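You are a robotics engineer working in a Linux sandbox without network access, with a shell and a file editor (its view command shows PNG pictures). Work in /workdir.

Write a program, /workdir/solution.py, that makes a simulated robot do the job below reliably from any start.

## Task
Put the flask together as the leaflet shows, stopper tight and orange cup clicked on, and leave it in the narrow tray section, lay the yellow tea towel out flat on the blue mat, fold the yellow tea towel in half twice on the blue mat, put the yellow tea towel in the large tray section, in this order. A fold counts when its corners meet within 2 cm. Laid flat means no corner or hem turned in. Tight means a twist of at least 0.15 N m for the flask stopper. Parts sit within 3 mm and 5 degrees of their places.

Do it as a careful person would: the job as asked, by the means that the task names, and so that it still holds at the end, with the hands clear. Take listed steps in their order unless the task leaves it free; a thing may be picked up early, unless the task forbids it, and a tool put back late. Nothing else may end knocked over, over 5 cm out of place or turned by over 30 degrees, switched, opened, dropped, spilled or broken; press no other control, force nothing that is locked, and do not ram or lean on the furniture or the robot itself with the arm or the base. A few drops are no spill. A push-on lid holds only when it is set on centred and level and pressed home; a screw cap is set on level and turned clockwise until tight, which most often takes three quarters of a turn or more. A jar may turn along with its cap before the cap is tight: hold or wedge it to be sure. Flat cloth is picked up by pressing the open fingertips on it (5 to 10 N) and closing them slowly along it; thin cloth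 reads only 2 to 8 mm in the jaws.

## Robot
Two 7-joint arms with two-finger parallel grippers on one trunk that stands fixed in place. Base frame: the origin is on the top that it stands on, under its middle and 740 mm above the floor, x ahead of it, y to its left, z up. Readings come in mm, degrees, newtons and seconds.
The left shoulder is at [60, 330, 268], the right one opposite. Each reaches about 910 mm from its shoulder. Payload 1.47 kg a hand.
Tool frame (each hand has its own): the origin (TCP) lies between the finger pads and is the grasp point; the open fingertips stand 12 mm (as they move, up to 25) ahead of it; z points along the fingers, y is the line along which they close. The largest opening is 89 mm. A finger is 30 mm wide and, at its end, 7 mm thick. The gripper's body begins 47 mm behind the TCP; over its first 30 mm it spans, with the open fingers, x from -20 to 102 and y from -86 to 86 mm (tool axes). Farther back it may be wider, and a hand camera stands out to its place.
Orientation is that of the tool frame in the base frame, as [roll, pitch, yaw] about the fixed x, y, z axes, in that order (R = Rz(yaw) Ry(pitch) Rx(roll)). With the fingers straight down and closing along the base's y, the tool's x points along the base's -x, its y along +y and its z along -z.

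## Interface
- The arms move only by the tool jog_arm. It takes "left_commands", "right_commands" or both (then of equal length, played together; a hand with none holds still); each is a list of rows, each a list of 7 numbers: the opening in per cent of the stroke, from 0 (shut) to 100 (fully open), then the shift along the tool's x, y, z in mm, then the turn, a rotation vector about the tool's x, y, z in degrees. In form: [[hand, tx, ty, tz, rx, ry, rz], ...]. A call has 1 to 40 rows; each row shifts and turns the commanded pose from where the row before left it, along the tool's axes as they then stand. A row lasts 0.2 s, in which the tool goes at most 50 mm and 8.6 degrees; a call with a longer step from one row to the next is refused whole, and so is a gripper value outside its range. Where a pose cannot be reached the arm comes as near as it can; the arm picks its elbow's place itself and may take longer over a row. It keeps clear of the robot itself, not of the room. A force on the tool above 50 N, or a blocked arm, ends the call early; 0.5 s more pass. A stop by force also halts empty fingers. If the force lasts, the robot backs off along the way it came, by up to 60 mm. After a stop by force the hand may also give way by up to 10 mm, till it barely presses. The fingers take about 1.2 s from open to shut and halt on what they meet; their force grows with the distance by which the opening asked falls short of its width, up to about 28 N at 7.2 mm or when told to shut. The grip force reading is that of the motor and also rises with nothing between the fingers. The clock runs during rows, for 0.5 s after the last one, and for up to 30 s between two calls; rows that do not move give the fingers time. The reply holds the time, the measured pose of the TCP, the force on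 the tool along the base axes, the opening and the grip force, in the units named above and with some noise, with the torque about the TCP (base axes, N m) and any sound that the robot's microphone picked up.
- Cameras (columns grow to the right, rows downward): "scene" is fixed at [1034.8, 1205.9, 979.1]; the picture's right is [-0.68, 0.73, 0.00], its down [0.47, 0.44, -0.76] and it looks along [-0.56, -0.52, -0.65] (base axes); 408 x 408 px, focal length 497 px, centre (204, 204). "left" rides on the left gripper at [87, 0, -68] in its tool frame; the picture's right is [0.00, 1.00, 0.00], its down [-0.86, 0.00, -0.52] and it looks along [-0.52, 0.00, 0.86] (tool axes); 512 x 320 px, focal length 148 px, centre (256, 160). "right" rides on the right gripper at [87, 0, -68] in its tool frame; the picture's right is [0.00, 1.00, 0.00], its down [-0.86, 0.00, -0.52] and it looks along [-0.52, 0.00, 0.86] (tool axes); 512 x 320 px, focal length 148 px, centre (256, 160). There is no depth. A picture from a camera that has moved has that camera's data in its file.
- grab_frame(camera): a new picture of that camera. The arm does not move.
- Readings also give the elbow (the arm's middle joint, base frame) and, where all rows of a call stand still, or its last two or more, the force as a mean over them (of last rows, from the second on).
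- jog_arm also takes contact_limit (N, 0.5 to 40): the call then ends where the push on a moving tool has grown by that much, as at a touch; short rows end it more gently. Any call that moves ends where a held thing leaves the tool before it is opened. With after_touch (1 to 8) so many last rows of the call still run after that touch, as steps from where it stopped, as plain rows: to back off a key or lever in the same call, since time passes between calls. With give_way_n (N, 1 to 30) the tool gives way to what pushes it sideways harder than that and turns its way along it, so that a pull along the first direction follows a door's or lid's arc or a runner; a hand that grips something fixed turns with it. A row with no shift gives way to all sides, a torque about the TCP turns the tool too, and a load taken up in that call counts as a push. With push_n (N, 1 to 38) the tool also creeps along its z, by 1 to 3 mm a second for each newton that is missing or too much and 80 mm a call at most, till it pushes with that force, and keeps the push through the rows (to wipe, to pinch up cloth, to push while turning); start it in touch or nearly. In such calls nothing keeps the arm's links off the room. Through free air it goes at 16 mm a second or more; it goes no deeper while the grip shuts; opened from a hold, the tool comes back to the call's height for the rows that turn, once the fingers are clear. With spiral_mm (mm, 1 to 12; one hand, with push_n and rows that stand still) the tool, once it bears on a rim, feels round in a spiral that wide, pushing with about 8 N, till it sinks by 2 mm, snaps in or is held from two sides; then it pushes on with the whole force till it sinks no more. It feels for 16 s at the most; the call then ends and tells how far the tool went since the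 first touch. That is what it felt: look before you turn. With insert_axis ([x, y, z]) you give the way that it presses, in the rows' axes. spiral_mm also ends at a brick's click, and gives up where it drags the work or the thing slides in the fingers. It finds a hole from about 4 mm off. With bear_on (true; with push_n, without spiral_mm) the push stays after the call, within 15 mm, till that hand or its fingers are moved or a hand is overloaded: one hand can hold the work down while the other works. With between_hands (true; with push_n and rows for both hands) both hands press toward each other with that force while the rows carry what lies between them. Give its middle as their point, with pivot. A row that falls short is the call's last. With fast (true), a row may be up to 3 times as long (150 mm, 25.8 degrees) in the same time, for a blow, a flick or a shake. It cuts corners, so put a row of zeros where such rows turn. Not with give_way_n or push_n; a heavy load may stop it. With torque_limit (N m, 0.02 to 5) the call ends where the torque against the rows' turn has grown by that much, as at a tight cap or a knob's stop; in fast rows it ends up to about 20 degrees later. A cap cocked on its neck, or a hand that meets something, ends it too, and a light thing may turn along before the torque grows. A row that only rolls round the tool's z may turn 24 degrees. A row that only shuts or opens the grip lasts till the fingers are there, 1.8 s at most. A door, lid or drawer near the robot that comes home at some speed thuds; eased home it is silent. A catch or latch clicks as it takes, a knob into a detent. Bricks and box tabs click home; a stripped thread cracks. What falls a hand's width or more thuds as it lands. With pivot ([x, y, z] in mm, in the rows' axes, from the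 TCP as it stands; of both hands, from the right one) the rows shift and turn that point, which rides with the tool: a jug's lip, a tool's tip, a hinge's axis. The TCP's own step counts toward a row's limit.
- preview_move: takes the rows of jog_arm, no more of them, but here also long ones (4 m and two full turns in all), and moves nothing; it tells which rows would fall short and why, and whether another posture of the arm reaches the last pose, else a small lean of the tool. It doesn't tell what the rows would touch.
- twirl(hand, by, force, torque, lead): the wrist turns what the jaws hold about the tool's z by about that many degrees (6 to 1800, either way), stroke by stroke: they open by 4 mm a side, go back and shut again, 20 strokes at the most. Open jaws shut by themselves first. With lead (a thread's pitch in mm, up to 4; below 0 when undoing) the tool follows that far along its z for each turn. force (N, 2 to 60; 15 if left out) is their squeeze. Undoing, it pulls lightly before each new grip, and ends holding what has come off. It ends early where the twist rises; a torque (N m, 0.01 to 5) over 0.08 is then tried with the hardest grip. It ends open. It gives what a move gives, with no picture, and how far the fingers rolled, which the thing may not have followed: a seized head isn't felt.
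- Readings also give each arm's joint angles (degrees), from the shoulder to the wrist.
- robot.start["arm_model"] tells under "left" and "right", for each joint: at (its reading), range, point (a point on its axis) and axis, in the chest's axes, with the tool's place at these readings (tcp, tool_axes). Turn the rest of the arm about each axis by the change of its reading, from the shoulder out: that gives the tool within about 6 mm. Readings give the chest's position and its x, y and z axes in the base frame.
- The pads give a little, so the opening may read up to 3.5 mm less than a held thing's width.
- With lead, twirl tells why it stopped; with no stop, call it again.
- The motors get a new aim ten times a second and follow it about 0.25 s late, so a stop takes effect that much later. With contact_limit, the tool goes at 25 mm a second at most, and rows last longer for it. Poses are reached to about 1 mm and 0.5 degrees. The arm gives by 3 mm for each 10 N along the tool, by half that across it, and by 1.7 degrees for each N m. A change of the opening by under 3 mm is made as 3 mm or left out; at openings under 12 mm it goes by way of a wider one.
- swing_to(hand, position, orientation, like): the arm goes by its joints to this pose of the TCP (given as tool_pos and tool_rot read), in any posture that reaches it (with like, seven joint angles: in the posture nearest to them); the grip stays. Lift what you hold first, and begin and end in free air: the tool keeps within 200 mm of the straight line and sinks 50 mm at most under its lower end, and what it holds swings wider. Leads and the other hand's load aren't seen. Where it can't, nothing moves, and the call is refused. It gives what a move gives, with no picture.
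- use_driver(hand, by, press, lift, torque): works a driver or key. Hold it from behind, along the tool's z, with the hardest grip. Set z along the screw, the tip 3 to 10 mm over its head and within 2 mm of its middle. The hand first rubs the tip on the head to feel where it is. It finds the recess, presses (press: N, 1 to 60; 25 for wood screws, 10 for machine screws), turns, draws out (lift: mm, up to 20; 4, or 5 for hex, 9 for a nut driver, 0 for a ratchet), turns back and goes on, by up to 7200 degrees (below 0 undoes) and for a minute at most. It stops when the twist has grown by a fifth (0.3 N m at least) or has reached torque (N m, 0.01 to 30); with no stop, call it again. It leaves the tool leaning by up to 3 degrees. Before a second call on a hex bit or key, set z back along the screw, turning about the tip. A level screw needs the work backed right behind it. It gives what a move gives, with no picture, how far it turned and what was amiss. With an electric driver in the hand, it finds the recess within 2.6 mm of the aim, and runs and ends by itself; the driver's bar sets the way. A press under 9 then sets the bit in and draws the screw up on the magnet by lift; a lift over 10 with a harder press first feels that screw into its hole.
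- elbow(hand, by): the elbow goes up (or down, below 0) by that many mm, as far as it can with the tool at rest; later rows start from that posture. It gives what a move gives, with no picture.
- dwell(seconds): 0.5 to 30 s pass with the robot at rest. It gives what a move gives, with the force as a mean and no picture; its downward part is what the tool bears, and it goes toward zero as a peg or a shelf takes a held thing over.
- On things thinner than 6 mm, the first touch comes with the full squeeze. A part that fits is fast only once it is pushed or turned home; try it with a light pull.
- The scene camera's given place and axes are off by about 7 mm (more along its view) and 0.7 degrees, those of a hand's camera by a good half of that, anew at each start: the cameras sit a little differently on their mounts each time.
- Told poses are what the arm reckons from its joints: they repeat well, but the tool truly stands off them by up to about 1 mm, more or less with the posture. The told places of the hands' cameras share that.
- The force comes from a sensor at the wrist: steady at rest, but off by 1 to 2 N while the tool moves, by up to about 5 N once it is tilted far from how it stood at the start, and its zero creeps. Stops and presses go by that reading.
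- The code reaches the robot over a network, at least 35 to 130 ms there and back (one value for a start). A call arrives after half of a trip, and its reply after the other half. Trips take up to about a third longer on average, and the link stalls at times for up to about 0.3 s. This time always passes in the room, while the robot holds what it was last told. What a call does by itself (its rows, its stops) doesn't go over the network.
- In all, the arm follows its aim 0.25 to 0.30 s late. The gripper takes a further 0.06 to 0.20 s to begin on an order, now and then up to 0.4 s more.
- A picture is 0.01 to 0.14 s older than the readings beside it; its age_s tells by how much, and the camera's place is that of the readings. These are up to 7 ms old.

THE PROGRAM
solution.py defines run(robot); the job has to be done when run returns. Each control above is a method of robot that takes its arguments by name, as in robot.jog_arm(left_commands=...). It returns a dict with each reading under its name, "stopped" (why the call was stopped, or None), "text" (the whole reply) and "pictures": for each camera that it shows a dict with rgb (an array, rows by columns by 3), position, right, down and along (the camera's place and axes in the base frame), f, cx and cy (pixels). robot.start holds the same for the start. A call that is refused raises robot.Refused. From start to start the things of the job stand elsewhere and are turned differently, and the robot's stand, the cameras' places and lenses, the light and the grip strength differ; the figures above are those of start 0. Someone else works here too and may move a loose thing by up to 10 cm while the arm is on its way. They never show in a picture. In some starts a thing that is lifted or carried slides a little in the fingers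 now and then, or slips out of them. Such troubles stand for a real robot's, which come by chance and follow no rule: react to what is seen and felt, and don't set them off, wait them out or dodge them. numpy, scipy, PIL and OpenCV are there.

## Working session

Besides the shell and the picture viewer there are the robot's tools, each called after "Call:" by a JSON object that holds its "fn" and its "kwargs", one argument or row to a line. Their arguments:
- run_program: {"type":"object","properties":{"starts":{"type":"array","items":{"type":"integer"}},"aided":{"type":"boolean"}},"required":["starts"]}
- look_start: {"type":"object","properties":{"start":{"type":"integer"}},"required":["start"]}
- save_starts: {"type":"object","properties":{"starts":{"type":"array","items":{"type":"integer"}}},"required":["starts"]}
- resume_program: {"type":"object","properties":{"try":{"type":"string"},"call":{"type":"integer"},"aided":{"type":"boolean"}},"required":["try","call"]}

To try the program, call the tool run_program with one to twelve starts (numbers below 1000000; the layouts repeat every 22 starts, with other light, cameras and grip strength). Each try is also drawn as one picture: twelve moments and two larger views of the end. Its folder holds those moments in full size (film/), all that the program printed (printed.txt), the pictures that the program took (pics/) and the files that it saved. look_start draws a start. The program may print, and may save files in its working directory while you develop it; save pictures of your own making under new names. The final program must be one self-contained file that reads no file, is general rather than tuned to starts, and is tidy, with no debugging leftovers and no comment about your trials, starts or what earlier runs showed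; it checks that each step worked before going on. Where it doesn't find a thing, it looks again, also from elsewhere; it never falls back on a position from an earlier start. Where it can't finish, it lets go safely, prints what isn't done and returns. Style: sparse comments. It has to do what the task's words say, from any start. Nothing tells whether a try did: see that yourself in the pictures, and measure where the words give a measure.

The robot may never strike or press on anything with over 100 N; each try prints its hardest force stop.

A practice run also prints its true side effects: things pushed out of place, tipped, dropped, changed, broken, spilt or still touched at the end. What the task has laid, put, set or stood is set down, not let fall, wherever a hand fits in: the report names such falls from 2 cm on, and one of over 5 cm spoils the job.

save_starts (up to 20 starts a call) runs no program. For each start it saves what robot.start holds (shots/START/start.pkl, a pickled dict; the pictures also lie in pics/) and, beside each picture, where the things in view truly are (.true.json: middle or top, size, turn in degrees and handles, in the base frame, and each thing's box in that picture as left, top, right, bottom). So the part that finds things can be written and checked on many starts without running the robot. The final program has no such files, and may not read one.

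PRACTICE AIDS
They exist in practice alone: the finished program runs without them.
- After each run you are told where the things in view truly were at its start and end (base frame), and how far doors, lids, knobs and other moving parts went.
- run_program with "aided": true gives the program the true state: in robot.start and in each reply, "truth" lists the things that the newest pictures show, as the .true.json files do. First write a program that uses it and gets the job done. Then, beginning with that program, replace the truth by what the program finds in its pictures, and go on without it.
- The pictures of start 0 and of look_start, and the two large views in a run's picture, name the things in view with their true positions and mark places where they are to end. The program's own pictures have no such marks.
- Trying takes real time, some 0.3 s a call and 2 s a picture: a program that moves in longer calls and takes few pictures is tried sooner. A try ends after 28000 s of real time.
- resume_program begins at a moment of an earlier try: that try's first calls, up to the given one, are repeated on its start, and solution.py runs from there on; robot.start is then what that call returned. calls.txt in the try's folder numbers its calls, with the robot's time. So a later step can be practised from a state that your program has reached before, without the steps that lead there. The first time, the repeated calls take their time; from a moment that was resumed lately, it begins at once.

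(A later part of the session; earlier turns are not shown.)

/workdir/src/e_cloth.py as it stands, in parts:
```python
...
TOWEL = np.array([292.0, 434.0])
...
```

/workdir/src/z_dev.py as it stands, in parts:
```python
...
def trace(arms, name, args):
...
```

```bash
cd /workdir; cat src/g_flask.py
```

```text
# ---------------------------------------------------------------- the flask

HOLD_HEADING, HOLD_HEIGHT = 100.0, 65.0
WORK_YAW = HOLD_HEADING - 180
CLEAR = 235         # TCP height at which an empty hand passes over the flask


class FlaskWork:
    """The left hand builds the flask on a free spot while the right hand holds its body."""

    def __init__(self, bench, views):
        self.bench, self.arms = bench, bench.arms
        self.places = find_parts(views, PARTS)
        self.loose = list(PARTS)
        self.spot = self.neck = None
        self.foot = 0.0
        self.in_hand = np.zeros(3)
        self.towel = TABLE.xy[towel_mask(views[-1], bench.mat)]

    def free_spot(self):
        things = np.vstack([self.towel[::7], *self.places.values()])
        low = self.bench.mat.corner((0, -1))[1]

        def room(xy):
            hand = xy - np.outer(np.arange(0, 200, 20), direction(HOLD_HEADING))
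            return min(np.linalg.norm(things[:, None] - hand, axis=2).min(), 120) - 0.2 * dist(xy, (435, low + 140))

        return max((np.array([x, y]) for x in (420, 435, 470) for y in np.arange(low + 90, 300, 15)), key=room)

    def inspect(self, part, near, top):
        """Two pictures half a turn apart give a top's middle in line with the tool; None if it is not there."""
        arms, found = self.arms, []
        outward = arms.outward(LEFT, near)
        now = wrap(heading(arms.rot(LEFT)[:, 0]) - arms.outward(LEFT, arms.pos(LEFT)))
        if arms.width(LEFT) < 60:
            arms.set_grip({LEFT: 89})
        for side in (90, -90) if now > 0 else (-90, 90):
            arms.travel(LEFT, at(near, top + 90), down(outward + side), over=CLEAR)
            found.append(find_top(self.bench.look(LEFT), part, near, top))
            if found[-1] is None:
                return None
        tr(part)
        return np.mean(found, axis=0) if dist(*found) < 12 else None

    def locate(self, part):
        for attempt in range(4):
            if part in self.places:
                xy = self.inspect(part, self.places[part], part.height)
                if xy is not None:
                    self.places[part] = xy
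                    return xy
            views = self.bench.tour(LEFT, LEFT_VIEWS, shift=(25 * attempt, -30 * attempt, 0))
            self.places = find_parts(views, self.loose, [] if self.neck is None else [(self.neck, 45)])
            for other in self.loose: tr(other)
        raise Trouble(f'the {part.name} was not found')

    def grasp_yaw(self, part, xy, opening, failed):
        """The turn of the hand that leaves its fingers most room."""
        def room(yaw):
            tips = np.array([xy + direction(yaw + 90) * side * (opening / 2 + out) + direction(yaw) * along
                             for side in (-1, 1) for out in (0, 12) for along in (-15, 0, 15)])
            gaps = [np.linalg.norm(tips - place, axis=1).min() - other.width / 2
                    for other, place in self.places.items() if other is not part]
            shunned = any(abs(yaw - other) < 35 for other in failed)
            return min(14, self.bench.tray.outside(tips).min(), *gaps) - 0.02 * abs(yaw) - 50 * shunned
        return 0 if part is BODY else max(range(-70, 101, 10), key=room)

    def holds(self, part):
        return abs(self.arms.width(LEFT) - part.width + 1) < 4

    def grasp(self, part, top, yaw, opening):
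        arms = self.arms
        arms.swing(LEFT, at(top, top[2] + 40), down(yaw))
        arms.set_grip({LEFT: opening})
        if arms.feel(LEFT, top[2] - part.depth + fingers(part.width), 4):
            arms.shift([LEFT], UP * 3)
        if top[2] - arms.pos(LEFT)[2] + fingers(part.width) > part.depth / 2:
            arms.set_grip({LEFT: 0})
            if self.holds(part):
                self.in_hand = arms.rot(LEFT).T @ (top - arms.pos(LEFT)) * (1, 0, 1)
                return True
            arms.set_grip({LEFT: opening})
        log('grasp failed', part.name)
        arms.rise(LEFT, top[2] + 90)
        return False

    def pick(self, part):
        opening, yaws = min(part.width + 24, 89), []
        for _ in range(5):
            xy = self.locate(part)
            yaws.append(self.grasp_yaw(part, xy, opening, yaws))
            if self.grasp(part, at(xy, part.height), yaws[-1], opening):
                return
        raise Trouble(f'the {part.name} could not be gripped')

    def carry(self, part, top, yaw):
        """Bring the held part's top to a place, just clear of the other things; tell whether it is still held."""
        arms, rot = self.arms, down(yaw)
        goal = top - rot @ self.in_hand
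        low = 66 + part.height + self.in_hand[2]
        turning = goal[:2] + direction(HOLD_HEADING) * (165 if goal[2] > low else 0)
        arms.rise(LEFT, low)
        for pos in at(turning, low), at(turning, goal[2]), goal:
            if self.holds(part):
                arms.go(LEFT, pos, rot, step=28, around=True, hold=1)
                arms.tidy(LEFT)
        if not self.holds(part): log('slipped', part.name, arms.pos(LEFT))
        return self.holds(part)

    def top_held(self):
        return self.arms.pos(LEFT)[2] - self.in_hand[2]

    def let_go(self, part):
        self.arms.set_grip({LEFT: min(part.width + 20, 89)})
        self.arms.shift([LEFT], UP * (45 - self.in_hand[2]), step=25)

    def stand(self, part, xy, floor, yaw):
        """Carry the held part to a place and stand it there."""
        if not self.carry(part, at(xy, floor + part.height + 40), yaw):
            return False
        self.arms.feel(LEFT, floor + part.height + self.in_hand[2] - 6, 4)
        log('stand', part.name, self.top_held() - part.height - floor)
        held = self.holds(part)
        self.let_go(part)
        return held

    def hold_pose(self, back, z):
        along = at(direction(HOLD_HEADING), 0)
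        return at(self.spot, z) - along * back, frame(along, UP)

    def set_up(self):
        """Stand the body on a free spot and take it in the right hand."""
        arms = self.arms
        self.spot = self.free_spot()
        self.foot = 1.0 if self.bench.mat.outside(self.spot) < 25 else 0.0
        for _ in range(4):
            self.pick(BODY)
            if self.stand(BODY, self.spot, self.foot, WORK_YAW):
                self.places[BODY] = self.spot
                if dist(self.locate(BODY), self.spot) < 20:
                    break
        else:
            raise Trouble('the flask body could not be stood on a free spot')
        self.spot = self.places.pop(BODY)
        self.loose.remove(BODY)
        arms.swing(RIGHT, *self.hold_pose(200, 210))
        arms.go(RIGHT, *self.hold_pose(75, HOLD_HEIGHT), step=30)
        arms.go(RIGHT, *self.hold_pose(6, HOLD_HEIGHT), step=5, contact_limit=5)
        arms.set_grip({RIGHT: 0})
        if abs(arms.width(RIGHT) - BODY.width) > 5:
            raise Trouble('the right hand missed the flask')
        self.neck = self.inspect(BODY, self.spot, self.foot + BODY.height)
        if self.neck is None:
            raise Trouble('the neck of the flask was not found')

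    def set_on(self, part, stack):
        """Fetch a part and lower it onto the flask, whose top is at `stack`."""
        arms = self.arms
        for _ in range(4):
            self.pick(part)
            if self.carry(part, at(self.neck, self.foot + stack + part.height + 14), WORK_YAW):
                break
        else:
            raise Trouble(f'the {part.name} keeps slipping away')
        goal = self.foot + part.set_on
        arms.feel(LEFT, goal + self.in_hand[2] - (0 if part is STRAINER else 4), 8, step=3)
        log('set on', part.name, self.top_held() - goal)
        for _ in range(2):
            if self.top_held() > goal + 5:
                arms.push(LEFT, 9, spiral_mm=4)
                log('set on spiral', part.name, self.top_held() - goal)

    def press(self, part, force):
        """Press on the flask's top with the shut fingertips; tell whether the part is home."""
        arms = self.arms
        arms.go(LEFT, at(self.neck, self.foot + part.set_on + 45))
        arms.set_grip({LEFT: 0})
        arms.feel(LEFT, self.foot + part.home + 18, 2)
        if force:
            arms.push(LEFT, force)
        top = arms.tips(LEFT)[2] - self.foot
        log('press', part.name, top, top - part.home)
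        arms.shift([LEFT], UP * 35)
        return abs(top - part.home) < 2.5

    def screw(self):
        """Turn the held stopper until it is tight."""
        arms = self.arms
        arms.push(LEFT, 8)
        for _ in range(3):
            arms.call('twirl', {LEFT: None}, hand=LEFT, by=1000, force=28, torque=0.3, lead=3)
            log('twirl', arms.state['stopped'])
            if 'torque asked for' in arms.state['text']:
                return
        raise Trouble('the stopper does not come tight')

    def fit(self, part, stack):
        self.set_on(part, stack)
        if part is STOPPER:
            self.screw()
        if part is ORANGE_CUP:
            self.arms.push(LEFT, 14)
        self.let_go(part)
        if not self.press(part, 26 if part is ORANGE_CUP else 0):
            raise Trouble(f'the {part.name} does not sit in its place')
        self.loose.remove(part)
        self.places.pop(part, None)

    def free_right_hand(self):
        self.arms.set_grip({RIGHT: 89})
        self.arms.move({RIGHT: [self.hold_pose(75, HOLD_HEIGHT), self.hold_pose(200, 210)]}, step=30)
        self.arms.swing(RIGHT, *PARK)

    def find_flask(self, *guesses):
        """Find the standing flask at one of some (place, floor), or else anywhere on the table."""
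        for xy, floor in guesses:
            self.neck, self.foot = self.inspect(FLASK, xy, floor + FLASK.height), floor
            if self.neck is not None:
                return
        self.loose, self.places = [FLASK], {}
        self.neck, self.foot = self.locate(FLASK), 0.0

    def stow(self):
        arms, bench = self.arms, self.bench
        bench.check_tray()
        for attempt in range(4):
            place = bench.tray.world((NARROW_AT, 45))
            arms.set_grip({LEFT: 82})
            arms.travel(LEFT, at(self.neck, CLEAR + 30), down(WORK_YAW), over=CLEAR + 30)
            held = self.grasp(FLASK, at(self.neck, self.foot + FLASK.height), WORK_YAW, 82)
            if attempt == 0:
                self.free_right_hand()
            stood = held and self.stand(FLASK, place, TRAY_FLOOR, 0)
            self.find_flask(*[(place, TRAY_FLOOR), (self.neck, self.foot)][::1 if stood else -1])
            if not (stood and self.press(ORANGE_CUP, 0)) and not self.press(ORANGE_CUP, 20):
                raise Trouble('the orange cup has come off its seat')
            for part in PARTS: tr(part)
            if self.foot == TRAY_FLOOR and dist(self.neck, place) < 15:
                return
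        raise Trouble('the flask does not stand in the narrow section')

    def run(self):
        self.set_up()
        stack = BODY.height
        for part in STRAINER, STOPPER, WHITE_CUP, ORANGE_CUP:
            self.fit(part, stack)
            stack = part.home
        self.stow()
```

```bash
cd /workdir; cat t_st.py | head -50; python3 - <<'E'
import glob,re
import numpy as np
for run in ('063',):
  for d in sorted(glob.glob(f'runs/{run}_start*'), key=lambda s:int(s.split('start')[-1])):
    L=open(d+'/trace.txt').read().split('\n')
    stage=None; last=None
    for l in L:
        if l.startswith('STAGE'): stage=l.split()[1]
        if l.startswith('   TOWEL'): last=l
        if l.startswith('sheet') and stage in ('fold2','stow'):
            m=re.search(r"d \[(.*)\]",last); mm=max(map(int,m.group(1).split(',')))
            print(d[-3:],stage,mm,l[6:])
E
```

```text
import re,sys,glob,ast,numpy as np
for f in sorted(glob.glob('runs/%s_start*/trace.txt'%sys.argv[1])):
    print(f[5:-10], open(f.replace('trace','printed')).read().strip()[:100]); st=None; out=''; t=0; pic=0
    for l in open(f):
        m=re.match(r'  \[\d+\|([\d.]+)',l)
        if m: t=float(m.group(1))
        if l.startswith('  PIC'): pic=l.split()[1]
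        if l.startswith('STAGE'):
            st=l.split()[1]
            if out: print('   ',out)
            out='%s@%d:'%(st,t)
        elif l.startswith(('LAY','FLAT','DONE','VARIANT','note tug','note curl','note unf','note ref')): out+=' '+l.strip().replace('note ','').replace('LAY ','L')[:24]
        elif l.startswith('length'): out+=' s'
        elif l.startswith('pinch') and st in('fold2','stow'): out+=' w'+re.findall(r'\), ([\d.]+)',l)[0]
        elif 'TOWEL' in l and st!='spread':
            c=np.array(ast.literal_eval(re.search(r'\[\[.*?\]\]',l).group())); d=sorted(ast.literal_eval(l[l.index(' d ')+3:]))
            out+=' %s'%(d[1] if st=='fold1' else '%d/%s'%(d[-1],l.split(']] ')[1].split()[1][:-2]))+'(%s)'%pic
    print('   ',out)
t93 fold2 36 [371. 447.] w 146 151 l 215 220 flaps 1.09 gaps [2, -2, 0, 1] diag [258, 264]
t93 fold2 7 [371. 446.] w 145 152 l 216 220 flaps 0.22 gaps [1, -3, 1, 1] diag [258, 263]
t93 stow 7 [371. 446.] w 146 151 l 217 220 flaps 0.24 gaps [1, -2, 1, 1] diag [258, 264]
t93 stow 11 [342. 823.] w 146 151 l 218 222 flaps 0.24 gaps [1, -1, 1, 3] diag [258, 261]
t93 stow 9 [344. 824.] w 145 151 l 217 221 flaps 0.24 gaps [0, -1, 0, 3] diag [257, 263]
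t93 fold2 14 [371. 450.] w 144 152 l 214 224 flaps 2.92 gaps [-1, -5, 0, -3] diag [263, 264]
t93 fold2 10 [369. 450.] w 144 152 l 223 225 flaps 0.36 gaps [-1, -5, 0, 4] diag [264, 270]
t93 stow 10 [369. 450.] w 144 152 l 221 226 flaps 0.43 gaps [-2, -4, 0, 4] diag [264, 270]
t93 stow 16 [336. 823.] w 147 155 l 205 215 flaps 0.26 gaps [6, 1, 4, 0] diag [250, 254]
t93 stow 17 [339. 822.] w 147 155 l 205 216 flaps 0.26 gaps [6, 1, 2, -1] diag [251, 254]
t94 fold2 8 [368. 447.] w 143 150 l 216 220 flaps 0.26 gaps [0, -3, 0, 0] diag [260, 262]
t94 fold2 7 [368. 447.] w 144 152 l 216 219 flaps 0.25 gaps [1, -3, 0, 1] diag [258, 262]
t94 stow 7 [368. 446.] w 143 151 l 215 219 flaps 0.26 gaps [-1, -3, 0, 0] diag [260, 263]
t94 stow 16 [330. 817.] w 148 154 l 214 220 flaps 0.27 gaps [1, 1, 1, 0] diag [259, 258]
t94 stow 15 [335. 818.] w 147 155 l 214 222 flaps 0.26 gaps [0, 2, 2, 0] diag [260, 255]
t94 fold2 27 [368. 449.] w 137 152 l 215 221 flaps 1.96 gaps [-1, -2, 1, -1] diag [262, 262]
t94 fold2 19 [368. 450.] w 145 152 l 220 223 flaps 0.40 gaps [-2, -1, 1, 1] diag [263, 265]
t94 stow 19 [368. 450.] w 145 152 l 219 223 flaps 0.45 gaps [-2, -2, 0, 1] diag [263, 266]
t94 stow 17 [329. 818.] w 148 151 l 214 221 flaps 0.27 gaps [5, -2, 2, 0] diag [257, 264]
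t94 stow 10 [331. 819.] w 148 151 l 216 221 flaps 0.27 gaps [5, -2, 3, -1] diag [259, 264]
t94 fold2 230 [396. 412.] w 76 204 l 20 284 flaps 0.74 gaps [17, -2, 13, 40] diag [270, 317]
t94 fold2 231 [397. 412.] w 73 205 l 14 286 flaps 0.87 gaps [18, -2, 16, 40] diag [271, 317]
t95 fold2 11 [366. 397.] w 145 151 l 221 224 flaps 0.28 gaps [0, -1, 1, 4] diag [261, 265]
t95 fold2 10 [367. 397.] w 145 152 l 222 225 flaps 0.26 gaps [-1, -2, 1, 4] diag [262, 265]
t95 stow 10 [367. 397.] w 145 151 l 222 225 flaps 0.27 gaps [0, -1, 1, 4] diag [262, 265]
t95 stow 10 [344. 781.] w 148 153 l 210 222 flaps 0.28 gaps [3, -2, 3, -2] diag [259, 261]
t95 stow 11 [345. 782.] w 147 153 l 210 223 flaps 0.26 gaps [4, -1, 3, -2] diag [258, 261]
t95 fold2 37 [368. 393.] w 147 151 l 218 227 flaps 0.61 gaps [3, -1, 0, 1] diag [260, 265]
t95 fold2 21 [368. 394.] w 147 151 l 218 228 flaps 0.52 gaps [3, -1, -1, -2] diag [262, 266]
t95 fold2 17 [368. 400.] w 147 152 l 222 226 flaps 0.42 gaps [0, -1, 1, 1] diag [264, 268]
t95 stow 17 [368. 399.] w 147 152 l 222 226 flaps 0.43 gaps [0, -1, 1, 1] diag [264, 269]
t95 stow 15 [337. 783.] w 149 153 l 206 219 flaps 0.28 gaps [3, 0, 0, -3] diag [257, 258]
t95 stow 16 [338. 784.] w 149 153 l 207 220 flaps 0.26 gaps [3, 0, 1, -3] diag [257, 258]
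t96 fold2 235 [397. 407.] w 65 198 l 44 299 flaps 1.62 gaps [28, 9, 28, 38] diag [263, 317]
t96 fold2 232 [397. 408.] w 65 198 l 44 297 flaps 1.04 gaps [28, 8, 29, 38] diag [263, 315]
t96 fold2 157 [381. 441.] w 148 166 l 155 229 flaps 1.86 gaps [6, -3, 7, 5] diag [256, 273]
t96 fold2 154 [382. 441.] w 148 167 l 162 229 flaps 1.42 gaps [6, -3, 7, 6] diag [252, 272]
t96 fold2 155 [380. 443.] w 148 163 l 214 224 flaps 3.41 gaps [3, -2, 6, 7] diag [252, 267]
t96 fold2 155 [380. 443.] w 147 162 l 216 224 flaps 3.62 gaps [1, -3, 6, 5] diag [256, 267]
t97 fold2 21 [372. 443.] w 144 150 l 216 217 flaps 2.89 gaps [3, -3, 1, 1] diag [254, 262]
t97 fold2 4 [373. 443.] w 144 153 l 216 218 flaps 0.21 gaps [0, -1, 1, 3] diag [257, 261]
t97 stow 4 [373. 444.] w 144 151 l 217 218 flaps 0.21 gaps [0, -1, 1, 2] diag [257, 262]
t97 stow 133 [315. 828.] w 140 157 l 197 210 flaps 0.28 gaps [7, 6, 3, 12] diag [240, 247]
t97 stow 135 [315. 829.] w 141 158 l 198 210 flaps 0.26 gaps [6, 5, 2, 12] diag [241, 248]
t97 stow 134 [322. 833.] w 142 159 l 203 210 flaps 0.25 gaps [4, 5, 2, 11] diag [242, 250]
t97 stow 136 [324. 833.] w 142 158 l 204 209 flaps 0.25 gaps [3, 6, 1, 10] diag [243, 251]
t97 fold2 243 [384. 405.] w 61 167 l 95 296 flaps 1.09 gaps [26, -3, -9, 4] diag [263, 330]
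t97 fold2 226 [376. 455.] w 45 175 l 98 296 flaps 0.83 gaps [31, 35, 22, -22] diag [284, 281]
t98 fold2 14 [369. 395.] w 143 152 l 215 218 flaps 0.24 gaps [-1, -3, 1, 3] diag [257, 261]
t98 fold2 10 [369. 395.] w 145 151 l 215 219 flaps 0.30 gaps [-2, -2, 1, 2] diag [259, 261]
t98 stow 10 [369. 395.] w 144 152 l 214 219 flaps 0.25 gaps [-2, -2, 1, 2] diag [258, 260]
t98 stow 22 [305. 757.] w 146 154 l 209 222 flaps 0.37 gaps [2, 6, 3, 2] diag [260, 252]
t98 stow 19 [305. 757.] w 145 153 l 209 221 flaps 0.37 gaps [2, 7, 3, 2] diag [259, 252]
t99 fold2 28 [370. 442.] w 147 154 l 219 229 flaps 0.58 gaps [8, -1, 1, 4] diag [255, 271]
t99 fold2 29 [370. 442.] w 148 155 l 219 229 flaps 0.76 gaps [8, -1, 1, 5] diag [255, 272]
t99 fold2 19 [369. 446.] w 145 153 l 216 219 flaps 0.30 gaps [4, -1, 2, 1] diag [257, 261]
t99 stow 19 [368. 447.] w 145 153 l 215 218 flaps 0.39 gaps [5, -1, 2, 1] diag [256, 260]
t99 stow 12 [336. 826.] w 148 153 l 205 218 flaps 0.51 gaps [4, 3, 1, 2] diag [256, 255]
t99 stow 13 [338. 826.] w 148 154 l 201 217 flaps 0.28 gaps [5, 3, 1, 4] diag [250, 255]
t99 stow 12 [349. 831.] w 149 154 l 206 218 flaps 0.27 gaps [4, 3, -1, -1] diag [257, 257]
t99 fold2 27 [371. 445.] w 148 154 l 216 219 flaps 0.26 gaps [1, -1, 2, 4] diag [257, 262]
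t99 fold2 10 [371. 446.] w 148 155 l 216 219 flaps 0.25 gaps [0, -1, 1, 4] diag [257, 263]
t99 stow 10 [371. 444.] w 148 153 l 216 219 flaps 0.27 gaps [1, -1, 1, 4] diag [257, 263]
t99 stow 18 [339. 826.] w 149 159 l 216 221 flaps 0.26 gaps [2, 1, 7, 1] diag [263, 257]
t99 stow 19 [341. 826.] w 150 158 l 216 219 flaps 0.25 gaps [3, 0, 7, 2] diag [261, 257]
100 fold2 16 [370. 396.] w 146 154 l 220 222 flaps 0.23 gaps [0, -1, 1, 2] diag [263, 264]
100 fold2 19 [370. 397.] w 146 153 l 219 224 flaps 0.24 gaps [-1, 0, 1, 3] diag [263, 264]
100 stow 19 [370. 397.] w 147 154 l 220 225 flaps 0.23 gaps [-1, 0, 1, 2] diag [262, 264]
100 stow 16 [305. 780.] w 142 151 l 216 220 flaps 0.25 gaps [2, -1, 4, 1] diag [259, 258]
100 stow 7 [306. 783.] w 145 152 l 213 219 flaps 0.28 gaps [2, -2, 3, 1] diag [258, 259]
100 fold2 12 [371. 396.] w 146 153 l 211 224 flaps 2.03 gaps [-1, -5, 1, -1] diag [262, 264]
100 fold2 8 [372. 397.] w 145 152 l 220 225 flaps 0.60 gaps [-1, -2, 0, 1] diag [264, 268]
100 stow 8 [372. 397.] w 145 153 l 220 225 flaps 0.67 gaps [-1, -2, 1, 2] diag [263, 268]
100 stow 8 [306. 780.] w 146 153 l 217 220 flaps 0.26 gaps [1, 0, 2, 0] diag [260, 260]
100 stow 7 [310. 780.] w 146 153 l 212 218 flaps 0.26 gaps [1, 0, 1, 0] diag [258, 259]
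102 fold2 205 [396. 415.] w 61 197 l 68 280 flaps 0.55 gaps [23, -3, 15, 35] diag [258, 320]
102 fold2 205 [397. 416.] w 62 197 l 71 280 flaps 1.34 gaps [24, -2, 24, 35] diag [258, 320]
102 fold2 34 [369. 438.] w 144 152 l 218 233 flaps 0.68 gaps [11, -3, -1, 3] diag [256, 277]
102 fold2 23 [373. 460.] w 77 161 l 199 228 flaps 0.89 gaps [1, -1, 0, -8] diag [261, 254]
102 fold2 47 [373. 483.] w 131 165 l 185 240 flaps 0.32 gaps [0, 13, 0, 8] diag [274, 271]
102 fold2 48 [373. 484.] w 130 165 l 185 239 flaps 0.32 gaps [-1, 14, 0, 9] diag [273, 270]
103 fold2 7 [369. 446.] w 145 152 l 218 222 flaps 0.27 gaps [-1, -4, -1, 1] diag [261, 267]
103 fold2 8 [369. 446.] w 145 152 l 218 223 flaps 0.24 gaps [-2, -3, 0, 0] diag [262, 266]
103 stow 8 [369. 446.] w 145 152 l 219 223 flaps 0.25 gaps [-1, -4, 0, 0] diag [262, 266]
103 stow 7 [324. 812.] w 147 151 l 214 222 flaps 0.23 gaps [4, -3, 1, 0] diag [257, 264]
103 stow 7 [327. 814.] w 147 152 l 214 222 flaps 0.22 gaps [4, -3, 1, -1] diag [258, 264]
103 fold2 40 [369. 443.] w 145 152 l 219 224 flaps 0.67 gaps [5, -2, 0, 1] diag [258, 268]
103 fold2 22 [369. 444.] w 145 151 l 219 224 flaps 0.68 gaps [5, -2, 1, 2] diag [257, 268]
103 stow 22 [369. 444.] w 145 151 l 219 223 flaps 0.70 gaps [5, -2, 0, 1] diag [257, 267]
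103 stow 30 [327. 809.] w 146 151 l 220 223 flaps 1.58 gaps [2, 2, 4, 0] diag [263, 259]
103 stow 30 [329. 812.] w 147 153 l 219 223 flaps 1.87 gaps [2, 3, 4, 0] diag [262, 259]
103 stow 12 [352. 816.] w 138 156 l 189 217 flaps 0.36 gaps [0, 3, 4, 1] diag [255, 252]
103 stow 12 [353. 817.] w 138 156 l 191 218 flaps 0.35 gaps [0, 2, 5, -1] diag [253, 251]
104 fold2 6 [370. 446.] w 144 153 l 217 221 flaps 0.27 gaps [2, -4, 0, 1] diag [259, 266]
104 fold2 6 [370. 446.] w 145 153 l 218 221 flaps 0.29 gaps [1, -4, 0, 1] diag [260, 266]
104 stow 6 [370. 446.] w 145 153 l 217 222 flaps 0.28 gaps [1, -3, 0, 1] diag [260, 265]
104 stow 10 [310. 826.] w 148 153 l 217 222 flaps 0.27 gaps [1, 1, 2, -3] diag [264, 261]
104 stow 10 [311. 827.] w 148 153 l 216 221 flaps 0.24 gaps [2, -1, 3, -3] diag [263, 262]
104 fold2 23 [370. 447.] w 147 152 l 217 222 flaps 1.18 gaps [0, -3, 2, 4] diag [258, 263]
104 fold2 15 [369. 447.] w 146 152 l 217 222 flaps 1.20 gaps [-1, 0, 2, 4] diag [260, 262]
104 fold2 23 [368. 474.] w 144 157 l 208 237 flaps 0.42 gaps [-6, -3, 2, 3] diag [265, 265]
104 fold2 24 [367. 475.] w 143 159 l 211 235 flaps 0.32 gaps [-6, -3, 1, 3] diag [264, 267]
```

```bash
cd /workdir; ls runs/063_start97 runs/063_start97/pics | head -40; sed -n 1,12p runs/063_start97/calls.txt | cut -c1-400; wc runs/063_start97/calls.txt; cat runs/063_start97/pics/$(ls runs/063_start97/pics | grep json | sed -n 8p) | head -40; cat mock.py | head -80
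```

```text
runs/063_start97:
calls.txt
data
film
film.png
pics
printed.txt
solution.py
trace.txt

runs/063_start97/pics:
000_left.json
000_left.png
000_right.json
000_right.png
000_scene.json
000_scene.png
002_left.json
002_left.png
004_left.json
004_left.png
007_right.json
007_right.png
009_right.json
009_right.png
012_right.json
012_right.png
016_left.json
016_left.png
018_left.json
018_left.png
021_left.json
021_left.png
026_left.json
026_left.png
029_left.json
029_left.png
049_left.json
049_left.png
052_left.json
1 1.7 s swing_to
2 1.9 s grab_frame
3 4.5 s swing_to
4 4.6 s grab_frame
5 7.4 s swing_to
6 7.5 s grab_frame
7 10.1 s swing_to
8 10.2 s grab_frame
9 12.4 s swing_to
10 12.5 s grab_frame
11 16.0 s swing_to
12 18.6 s swing_to
  814  3256 16857 runs/063_start97/calls.txt
{"position": [410.5, 17.8, 267.3], "right": [-0.9408, -0.3388, -0.0012], "down": [-0.2912, 0.8067, 0.5143], "along": [-0.1733, 0.4843, -0.8576], "f": 148.3, "cx": 256.0, "cy": 160.0, "age_s": 0.047}import pickle, sys, numpy as np, os
import solution as S
from solution import *
S.log = lambda *a: print(*a) if a and str(a[0]).startswith(('STAGE', 'reach', 'note unf')) else None
class Mock:
    class Refused(Exception): pass
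    def __init__(self):
        self.start = pickle.load(open('/workdir/shots/1/start.pkl', 'rb'))
        self.s = {k: v for k, v in self.start.items() if k != 'pictures'}
        self.s['stopped'] = None; self.s['text'] = 'torque asked for'
        self.chain = S.load_chains()
        self.p = {h: np.array(self.s[h + '_tool_pos'], float) for h in BOTH}
        self.r = {h: Rotation.from_euler('xyz', self.s[h + '_tool_rot'], degrees=True).as_matrix() for h in BOTH}
        self.closed = 3; self.t = 0; self.n = 0
    def update(self, h, tag):
        q = self.chain[h].inverse(self.p[h], self.r[h])
        if q is None: self.bad.append((h, self.p[h].round()))
        else: self.s[h + '_joint angles'] = list(q)
        self.s[h + '_tool_pos'] = list(self.p[h]); self.s[h + '_tool_rot'] = list(Rotation.from_matrix(self.r[h]).as_euler('xyz', degrees=True))
    def done(self):
        import traceback
        if self.bad: print('  unreachable', len(self.bad), self.bad[0], self.bad[-1], [f.name for f in traceback.extract_stack()[2:-5]][-3:])
        self.n += 1
        return dict(self.s)
    def jog_arm(self, left_commands=None, right_commands=None, **o):
        self.bad = []
        assert not (left_commands and right_commands) or len(left_commands) == len(right_commands)
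        for h, rows in ((LEFT, left_commands), (RIGHT, right_commands)):
            assert rows is None or 0 < len(rows) <= 40
            for row in rows or []:
                assert np.linalg.norm(row[1:4]) <= 50 * (3 if o.get('fast') else 1) and np.linalg.norm(row[4:]) <= 8.6 and 0 <= row[0] <= 100, row
                self.p[h] = self.p[h] + self.r[h] @ row[1:4]; self.r[h] = self.r[h] @ turn(row[4:])
                self.s[h + '_grip_width'] = max(row[0] * 0.89, self.closed)
                self.update(h, 'jog')
        return self.done()
    def swing_to(self, hand, position, orientation, like):
        self.bad = []
        self.p[hand] = np.array(position); self.r[hand] = Rotation.from_euler('xyz', orientation, degrees=True).as_matrix()
        self.update(hand, 'swing'); return self.done()
    def twirl(self, **k): self.bad = []; return self.done()
    elbow = twirl
POLY = [None]
def fake_mask(view, mat, z=3, grid=TABLE):
    m = np.zeros(TABLE.xy.shape[:2], np.uint8)
    cv2.fillPoly(m, [((np.array(POLY[0]) - TABLE.low) / 2)[:, ::-1].astype(np.int32)], 1)
    return m > 0
S.towel_mask = fake_mask
S.vote = lambda *a: np.zeros(3)
S.Heap.runs_along = lambda *a: 0.2
def fake_sheet(self, views, rough, z):
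    Shape.__init__(self, TABLE, fake_mask(None, None)); self.flaps = 0.3; self.spans = [self.spans_along(a) for a in np.argsort(self.box.size)]
S.Sheet.__init__ = fake_sheet
def rect(x0, x1, y0, y1): return [(x0, y0), (x1, y0), (x1, y1), (x0, y1)]
def main():
  for my in (327, 277):
    print('mat', my); d = my - 327
    robot = Mock(); bench = Bench(robot)
    bench.mat = Box((267, my), (405, 515), 0); bench.tray = Box((280, 820 + d), TRAY_SIZE, 2)
    bench.look = lambda h: None; bench.check_tray = lambda: None
    bench.park()
    if 'f' in sys.argv[1]:
        POLY[0] = rect(200, 330, 270, 540)
        P = dict(zip(PARTS, np.array([(84, 646), (169, 645), (248, 626), (356, 645), (500, 694.)])))
        S.find_parts = lambda *a: dict(P); S.find_top = lambda v, p, near, z: near
        work = FlaskWork(bench, [None])
        grasp = work.grasp
        def g(part, *a): robot.closed = part.width - 1; return grasp(part, *a)
        work.grasp = g
        press = work.press
        def pr(part, f): robot.closed = 0; press(part, f); return True
        work.press = pr
        work.run(); print('calls', robot.n)
    if 't' in sys.argv[1]:
        robot.closed = 3
        work = TowelWork(bench)
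        def poly(p): POLY[0] = np.array(p) + (0, d)
        poly([(230, 300), (320, 270), (335, 511), (200, 400)]); shape = work.overview()
        poly([(205, 570), (300, 240), (440, 130), (420, 300)]); print(work.take_diagonal(shape))
        poly([(225, 610), (225, 100), (450, 230), (350, 350), (450, 460)]); print(work.take_long_hem())
        work.lay(1, True)
```

```bash
cd /workdir; grep -v "^  \[" runs/063_start101/trace.txt | tail -30 | cut -c1-220; grep "^  \[" runs/063_start101/trace.txt | tail -6 | cut -c1-260; df -h /workdir | tail -1; du -sh runs
```

```text
   TRUTH flask body [175.0, 872.0, 74.0] 0 -105.0 [6.0, 142.0]
   TRUTH orange cup [175.0, 872.0, 144.0] 0 99.0 [118.0, 170.0]
   TRUTH white cup [175.0, 871.0, 143.0] 0 102.0 [123.0, 163.0]
   TRUTH stopper [175.0, 872.0, 140.0] 0 59.0 [124.0, 155.0]
   TRUTH strainer [175.0, 873.0, 131.0] 0 -126.0 [110.0, 152.0]
STAGE spread
  PIC 29 left call 193
   TOWEL [[330, 377, 2], [289, 297, 3], [311, 383, 42], [320, 551, 2]] 0.26 56.0 d [90, 20, 89, 174, 256, 168]
box [279. 405.] [199. 246.] 24 0.294
pinch [('left', array([307., 526.,  24.]), 2.2, 'c3@28')]
note shake [2.2]
  PIC 30 right call 207
   TOWEL [[421, 273, 6], [485, 233, 4], [299, 387, 11], [197, 628, 1]] 0.4 39.0 d [75, 167, 241, 420, 489, 262]
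box [294. 400.] [182. 502.] 41 0.462
length 470.54742537968866 c3@18 c1@1
note refused the right hand does not reach [474. 258. 130.]
STAGE spread
note refused it found no way there; nothing moved
STAGE spread
note refused it found no way there; nothing moved
STAGE spread
note refused it found no way there; nothing moved
STAGE spread
note refused it found no way there; nothing moved
STAGE spread
note refused it found no way there; nothing moved
STAGE spread
note refused it found no way there; nothing moved
STAGE spread
note refused it found no way there; nothing moved
  [204|437.2|733] jog_arm  L p[466.0,61.0,568.6] r[180,16,115] F[0.0,0.6,-0.4] M[-0.07,0.02,-0.02] w2.2 g4 q[4,11,33,50,2,106,151] 
  [205|443.8|760] jog_arm  L p[210.0,614.5,49.1] r[180,0,115] F[-0.2,0.4,-0.2] M[-0.09,-0.04,0.0] w2.2 g3 q[-30,-8,-34,159,-9,27,59] 
  [206|446.1|769] swing_to  R p[359.9,185.6,299.5] r[180,0,0] F[0.3,0.0,0.1] M[0.01,0.04,0.01] w88.8 g0 q[59,25,1,72,0,83,60] 
  [208|447.3|775] jog_arm {'contact_limit': 6} L p[209.9,613.9,60.1] r[180,0,115] F[-0.2,0.5,-0.4] M[-0.1,-0.05,-0.01] w2.2 g4 q[-31,-10,-34,159,-11,30,61] 
  [209|448.7|779] jog_arm  L p[210.0,613.8,60.1] r[180,0,115] F[-0.1,0.7,-0.2] M[-0.1,-0.02,-0.01] w39.6 g0 q[-30,-10,-34,159,-11,30,61] 
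  [210|451.0|781] jog_arm  L p[210.0,613.6,157.0] r[180,0,115] F[-0.1,0.6,-0.1] M[-0.09,0.01,-0.01] w39.6 g0 q[-34,-27,-28,152,-15,53,65] 
/dev/vda        252G  7.8G   74G  10% /
6.2G	runs
```

```bash
cd /workdir; python3 t_st.py 063 | cut -c1-200
```

```text
063_start100 
    spread@381: s s L1 L-1 tug curl (-1, -1) 0 FLAT
    fold1@666: 18(43) 18(45)
    fold2@708: w6.5 16/23(46) 19/18(47)
    stow@747: 19/18(50) w5.9 19/76(51) 16/36(52) 16/27(53) 7/23(55) DONE 7
    spread@827: unfold [371.1737081  762 s s s s s s s L1 L-1 tug curl (-1, 1) 0 L1 L-1 tug FLAT
    fold1@1513: 5(88) 5(90)
    fold2@1560: w7.8 12/34(91) 8/21(92)
    stow@1599: 8/21(95) w9.6 10/63(96) 10/35(97) w4.3 38/72(98) 15/35(99) w4.3 57/81(100) 7/37(101) 8/22(102) 7/22(104) DONE 7
063_start101 Towel: it found no way there; nothing moved
    spread@400: s refused the right hand d
    spread@446: refused it found no way 
    spread@451: refused it found no way 
    spread@451: refused it found no way 
    spread@451: refused it found no way 
    spread@451: refused it found no way 
    spread@451: refused it found no way 
    spread@451: refused it found no way 
063_start102 
    spread@367: s s s s s s L1 L-1 tug FLAT
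    fold1@783: 4(42) 4(44)
    fold2@828: w3.8 404/47(45) 431/22(46) w11.2 401/44(47) 428/20(48) w12.2 205/43(49) 205/43(50)
    spread@887: s s s s s L1 L-1 tug FLAT
    fold1@1267: 7(65) 7(67)
    fold2@1311: w11.2 404/45(68) 435/22(69) w9.9 404/47(70) 431/21(71) w9.9 34/41(72) 23/34(73) 47/31(74) 48/31(75)
    spread@1408: unfold [411.10021231 553 unfold [401.79523942 330 unfold [371.10021231 350 unfold [289.91981262 312 s
063_start103 
    spread@367: s s L1 s L1 L-1 L1 L-1 tug L1 L-1 tug FLAT
    fold1@938: 7(51) 7(53)
    fold2@986: w2.8 426/46(54) 426/29(55) w3.2 394/50(56) 431/34(57) w3.2 7/28(58) 8/22(59)
    stow@1052: 8/22(62) w7.1 22/84(63) 25/36(64) 7/21(65) 7/20(67) DONE 7
    spread@1130: unfold [389.04 778.96] s L1 L-1 tug FLAT
    fold1@1372: 16(80) 16(82)
    fold2@1417: w3.6 397/47(83) 430/23(84) w9.2 402/43(85) 428/25(86) w9.7 40/39(87) 22/39(88)
    stow@1478: 22/39(91) w9.9 19/61(92) 24/41(93) w6.4 41/80(94) 14/53(95) 30/43(96) 30/43(98) 12/41(99) 12/41(100)
    spread@1609: unfold [399.04380167 772 s
063_start104 Towel: the towel is not in sight
    spread@377: s s s L1 L-1 tug FLAT
    fold1@657: 4(39) 4(41)
    fold2@701: w6.0 6/20(42) 6/20(43)
    stow@740: 6/20(46) w8.1 10/81(47) 17/37(48) 10/21(49) 10/21(51) DONE 10
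    spread@817: unfold [375.04088846 796 s L1 L-1 tug FLAT
    fold1@1066: 6(64) 6(66)
    fold2@1113: w3.2 404/52(67) 428/30(68) w2.8 397/56(69) 430/24(70) w3.9 23/38(71) 15/33(72) 23/31(73) 24/26(74)
    spread@1228: unfold [401.04380167 533 s refused the towel is not
    spread@1367: refused the towel is not
    spread@1374: refused the towel is not
    spread@1381: refused the towel is not
    spread@1389: refused the towel is not
    spread@1396: refused the towel is not
    spread@1403: refused the towel is not
063_start93 
    spread@379: s L1 L-1 tug FLAT
    fold1@575: 5(37) 5(39)
    fold2@616: w10.4 407/41(40) 431/21(41) w4.0 407/56(42) 428/24(43) w4.0 36/37(44) 7/17(45)
    stow@682: 7/17(48) w6.8 12/78(49) 10/36(50) 11/22(51) 9/22(53) DONE 9
    spread@759: unfold [407.08643128 796 s s s s s L1 L-1 tug curl (-1, -1) 0 curl (-1, 1) 0 curl (1, 1) 1 L1 L-1 tug FLAT
    fold1@1361: 10(88) 10(90)
    fold2@1403: w4.8 14/29(91) 10/24(92)
    stow@1441: 10/24(95) w12.4 24/68(96) 7/37(97) w4.4 13/71(98) 11/31(99) w4.8 39/85(100) 28/40(101) 16/29(102) 17/29(104) DONE 17
063_start94 
    spread@364: s s L1 L-1 tug FLAT
    fold1@603: 2(38) 2(40)
    fold2@648: w5.5 8/18(41) 7/15(42)
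    stow@687: 7/15(45) w6.7 42/84(46) 24/38(47) 16/28(48) 15/27(50) DONE 15
    spread@761: unfold [399.05401075 800 s L1 L-1 tug FLAT
    fold1@992: 4(63) 4(65)
    fold2@1036: w1.9 393/52(66) 425/21(67) w2.9 394/53(68) 428/24(69) w2.9 27/58(70) 19/22(71)
    stow@1109: 19/22(74) w8.4 23/83(75) 23/40(76) 17/29(77) 10/27(79) DONE 10
    spread@1183: unfold [397.1737081 794. s L1 L-1 tug FLAT
    fold1@1410: 2(92) 2(94)
    fold2@1453: w2.9 399/53(95) 427/20(96) w1.9 404/46(97) 424/22(98) w1.7 230/34(99) 231/34(100)
    spread@1525: s s s
063_start95 
    spread@379: s L1 L-1 L1 L-1 L1 L-1 tug FLAT
    fold1@766: 10(41) 10(43)
    fold2@811: w7.7 11/20(44) 10/18(45)
    stow@851: 10/18(48) w7.7 15/76(49) 20/36(50) 10/27(51) 11/28(53) DONE 11
    spread@930: unfold [409.1737081 756. s L1 L-1 tug FLAT
    fold1@1166: 3(66) 3(68)
    fold2@1207: w3.2 417/49(69) 429/21(70) w4.5 37/35(71) 21/35(72) 17/22(73)
    stow@1291: 17/22(76) w7.7 42/84(77) 34/36(78) 15/27(79) 16/27(81) DONE 16
063_start96 
    spread@380: s s s s s L1 L-1 tug curl (-1, 1) 0 curl (1, 1) 0 curl (1, 1) 1 FLAT
    fold1@826: 10(51) 10(53)
    fold2@873: w9.9 415/56(54) 429/19(55) w8.3 235/43(56) 232/43(57)
    spread@925: s s L1 L-1 tug curl (-1, 1) 0 curl (1, -1) 0 curl (-1, 1) 1 L1 L-1 tug FLAT
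    fold1@1373: 15(87) 15(89)
    fold2@1412: w10.2 399/42(90) 427/26(91) w10.9 426/46(92) 426/18(93) w11.2 157/42(94) 154/42(95) 155/42(96) 155/41(97)
    spread@1517: unfold [403.1737081 511. s
063_start97 
    spread@385: s L1 L-1 tug L1 L-1 tug FLAT
    fold1@729: 4(45) 4(47)
    fold2@775: w5.1 21/29(48) 4/15(49)
    stow@817: 4/15(52) w8.2 99/73(53) 126/42(54) 133/30(55) 135/30(57) 134/26(58) 136/28(59) DONE 136
    spread@937: unfold [385.04967877 808 unfold [323.05915476 310 s L1 L-1 tug FLAT
    fold1@1221: 16(74) 16(76)
    fold2@1266: w8.5 398/56(77) 429/22(78) w7.5 243/35(79) 226/33(80)
    spread@1318: s L1 L-1 tug curl (-1, -1) 0 L1 L-1
063_start98 
    spread@408: s s s s L1 L-1 tug curl (-1, 1) 0 curl (1, -1) 0 curl (1, -1) 1 L1 L-1 tug curl (-1, 1) 0 curl (1, -1) 0 curl (1, -1) 1 L1 L-1 tug curl (-1, 1) 0 curl (1, -1) 0 curl (-1, 1) 1 curl (1,
    fold1@1634: 7(122) 7(124)
    fold2@1674: w6.4 14/28(125) 10/24(126)
    stow@1712: 10/24(129) w6.4 45/84(130) 16/41(131) 22/26(132) 19/26(134) DONE 19
063_start99 
    spread@414: s s s L1 L-1 tug FLAT
    fold1@714: 5(46) 5(48)
    fold2@761: w3.1 404/50(49) 432/28(50) w8.8 396/47(51) 429/24(52) w9.1 28/40(53) 29/37(54) 19/21(55)
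    stow@854: 19/21(58) w5.9 38/87(59) 27/37(60) 12/29(61) 13/27(63) 12/26(64) DONE 12
    spread@956: unfold [411.04       800 s L1 L-1 tug FLAT
    fold1@1201: 6(77) 6(79)
    fold2@1248: w3.1 396/55(80) 433/21(81) w3.1 397/55(82) 429/21(83) w3.5 27/30(84) 10/19(85)
    stow@1322: 10/19(88) w8.0 9/82(89) 12/36(90) 18/24(91) 19/23(93) DONE 19
```

```bash
cd /workdir; python3 - <<'E'
import glob,re,collections
import numpy as np
H=collections.defaultdict(lambda:[0,0])
for run in ('063','061','059','056'):
  for d in sorted(glob.glob(f'runs/{run}_start*')):
    try: L=open(d+'/trace.txt').read().split('\n')
    except: continue
    stage=None; w=None
    for l in L:
        if l.startswith('STAGE'): stage=l.split()[1]
        if l.startswith('pinch'):
            ws=[float(x) for x in re.findall(r'\), ([\d.]+)',l)]; w=ws
        if l.startswith('note shake') and w:
            after=eval(l[11:])
            if len(after)==len(w):
                for a,b in zip(w,after):
                    k=round(a*5)/5 if a<3 else min(int(a),8)
                    H[k][0]+=1; H[k][1]+= b<0.6
            w=None
for k in sorted(H): print(k,H[k])
E
grep -v "^  \[" runs/063_start104/trace.txt | grep -n -B14 -A3 "not in sight" | head -40 | cut -c1-200
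```

```text
0.8 [2, 0]
1.2 [2, 2]
1.6 [17, 1]
1.8 [2, 0]
2.0 [62, 0]
2.2 [4, 0]
2.4 [159, 0]
2.6 [11, 0]
2.8 [101, 0]
3 [114, 0]
4 [32, 0]
5 [6, 0]
6 [13, 1]
7 [4, 0]
8 [50, 1]
272-  PIC 76 left call 637
273-   TOWEL [[313, 328, 2], [509, 361, -29], [291, 412, 2], [181, 643, 1]] 0.49 31.0 d [199, 87, 224, 342, 433, 256]
274-box [295. 452.] [467. 235.] -41 0.55
275-pinch [('left', array([191., 645.,  23.]), 4.4, 'c3@10')]
276-note shake [3.9]
277-  PIC 77 right call 651
278-   TOWEL [[392, 309, 2], [505, 319, -40], [313, 384, 2], [213, 609, 34]] 0.49 43.0 d [113, 109, 203, 349, 412, 246]
279-box [312. 424.] [469. 242.] -41 0.583
280-length 436.57206177322155 c3@4 c1@24
281-pinch [('left', array([497., 319.,  23.]), 1.6, 'c1@8')]
282-note shake [0.0]
283-  PIC 78 left call 669
284-  PIC 79 left call 671
285-  PIC 80 left call 673
286:note refused the towel is not in sight
287-STAGE spread
288-  PIC 81 left call 675
289-  PIC 82 left call 677
290-  PIC 83 left call 679
291:note refused the towel is not in sight
292-STAGE spread
293-  PIC 84 left call 681
294-  PIC 85 left call 683
295-  PIC 86 left call 685
296:note refused the towel is not in sight
297-STAGE spread
298-  PIC 87 left call 687
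299-  PIC 88 left call 689
300-  PIC 89 left call 691
301:note refused the towel is not in sight
302-STAGE spread
303-  PIC 90 left call 693
304-  PIC 91 left call 695
305-  PIC 92 left call 697
306:note refused the towel is not in sight
307-STAGE spread
308-  PIC 93 left call 699
309-  PIC 94 left call 701
310-  PIC 95 left call 703
311:note refused the towel is not in sight
```

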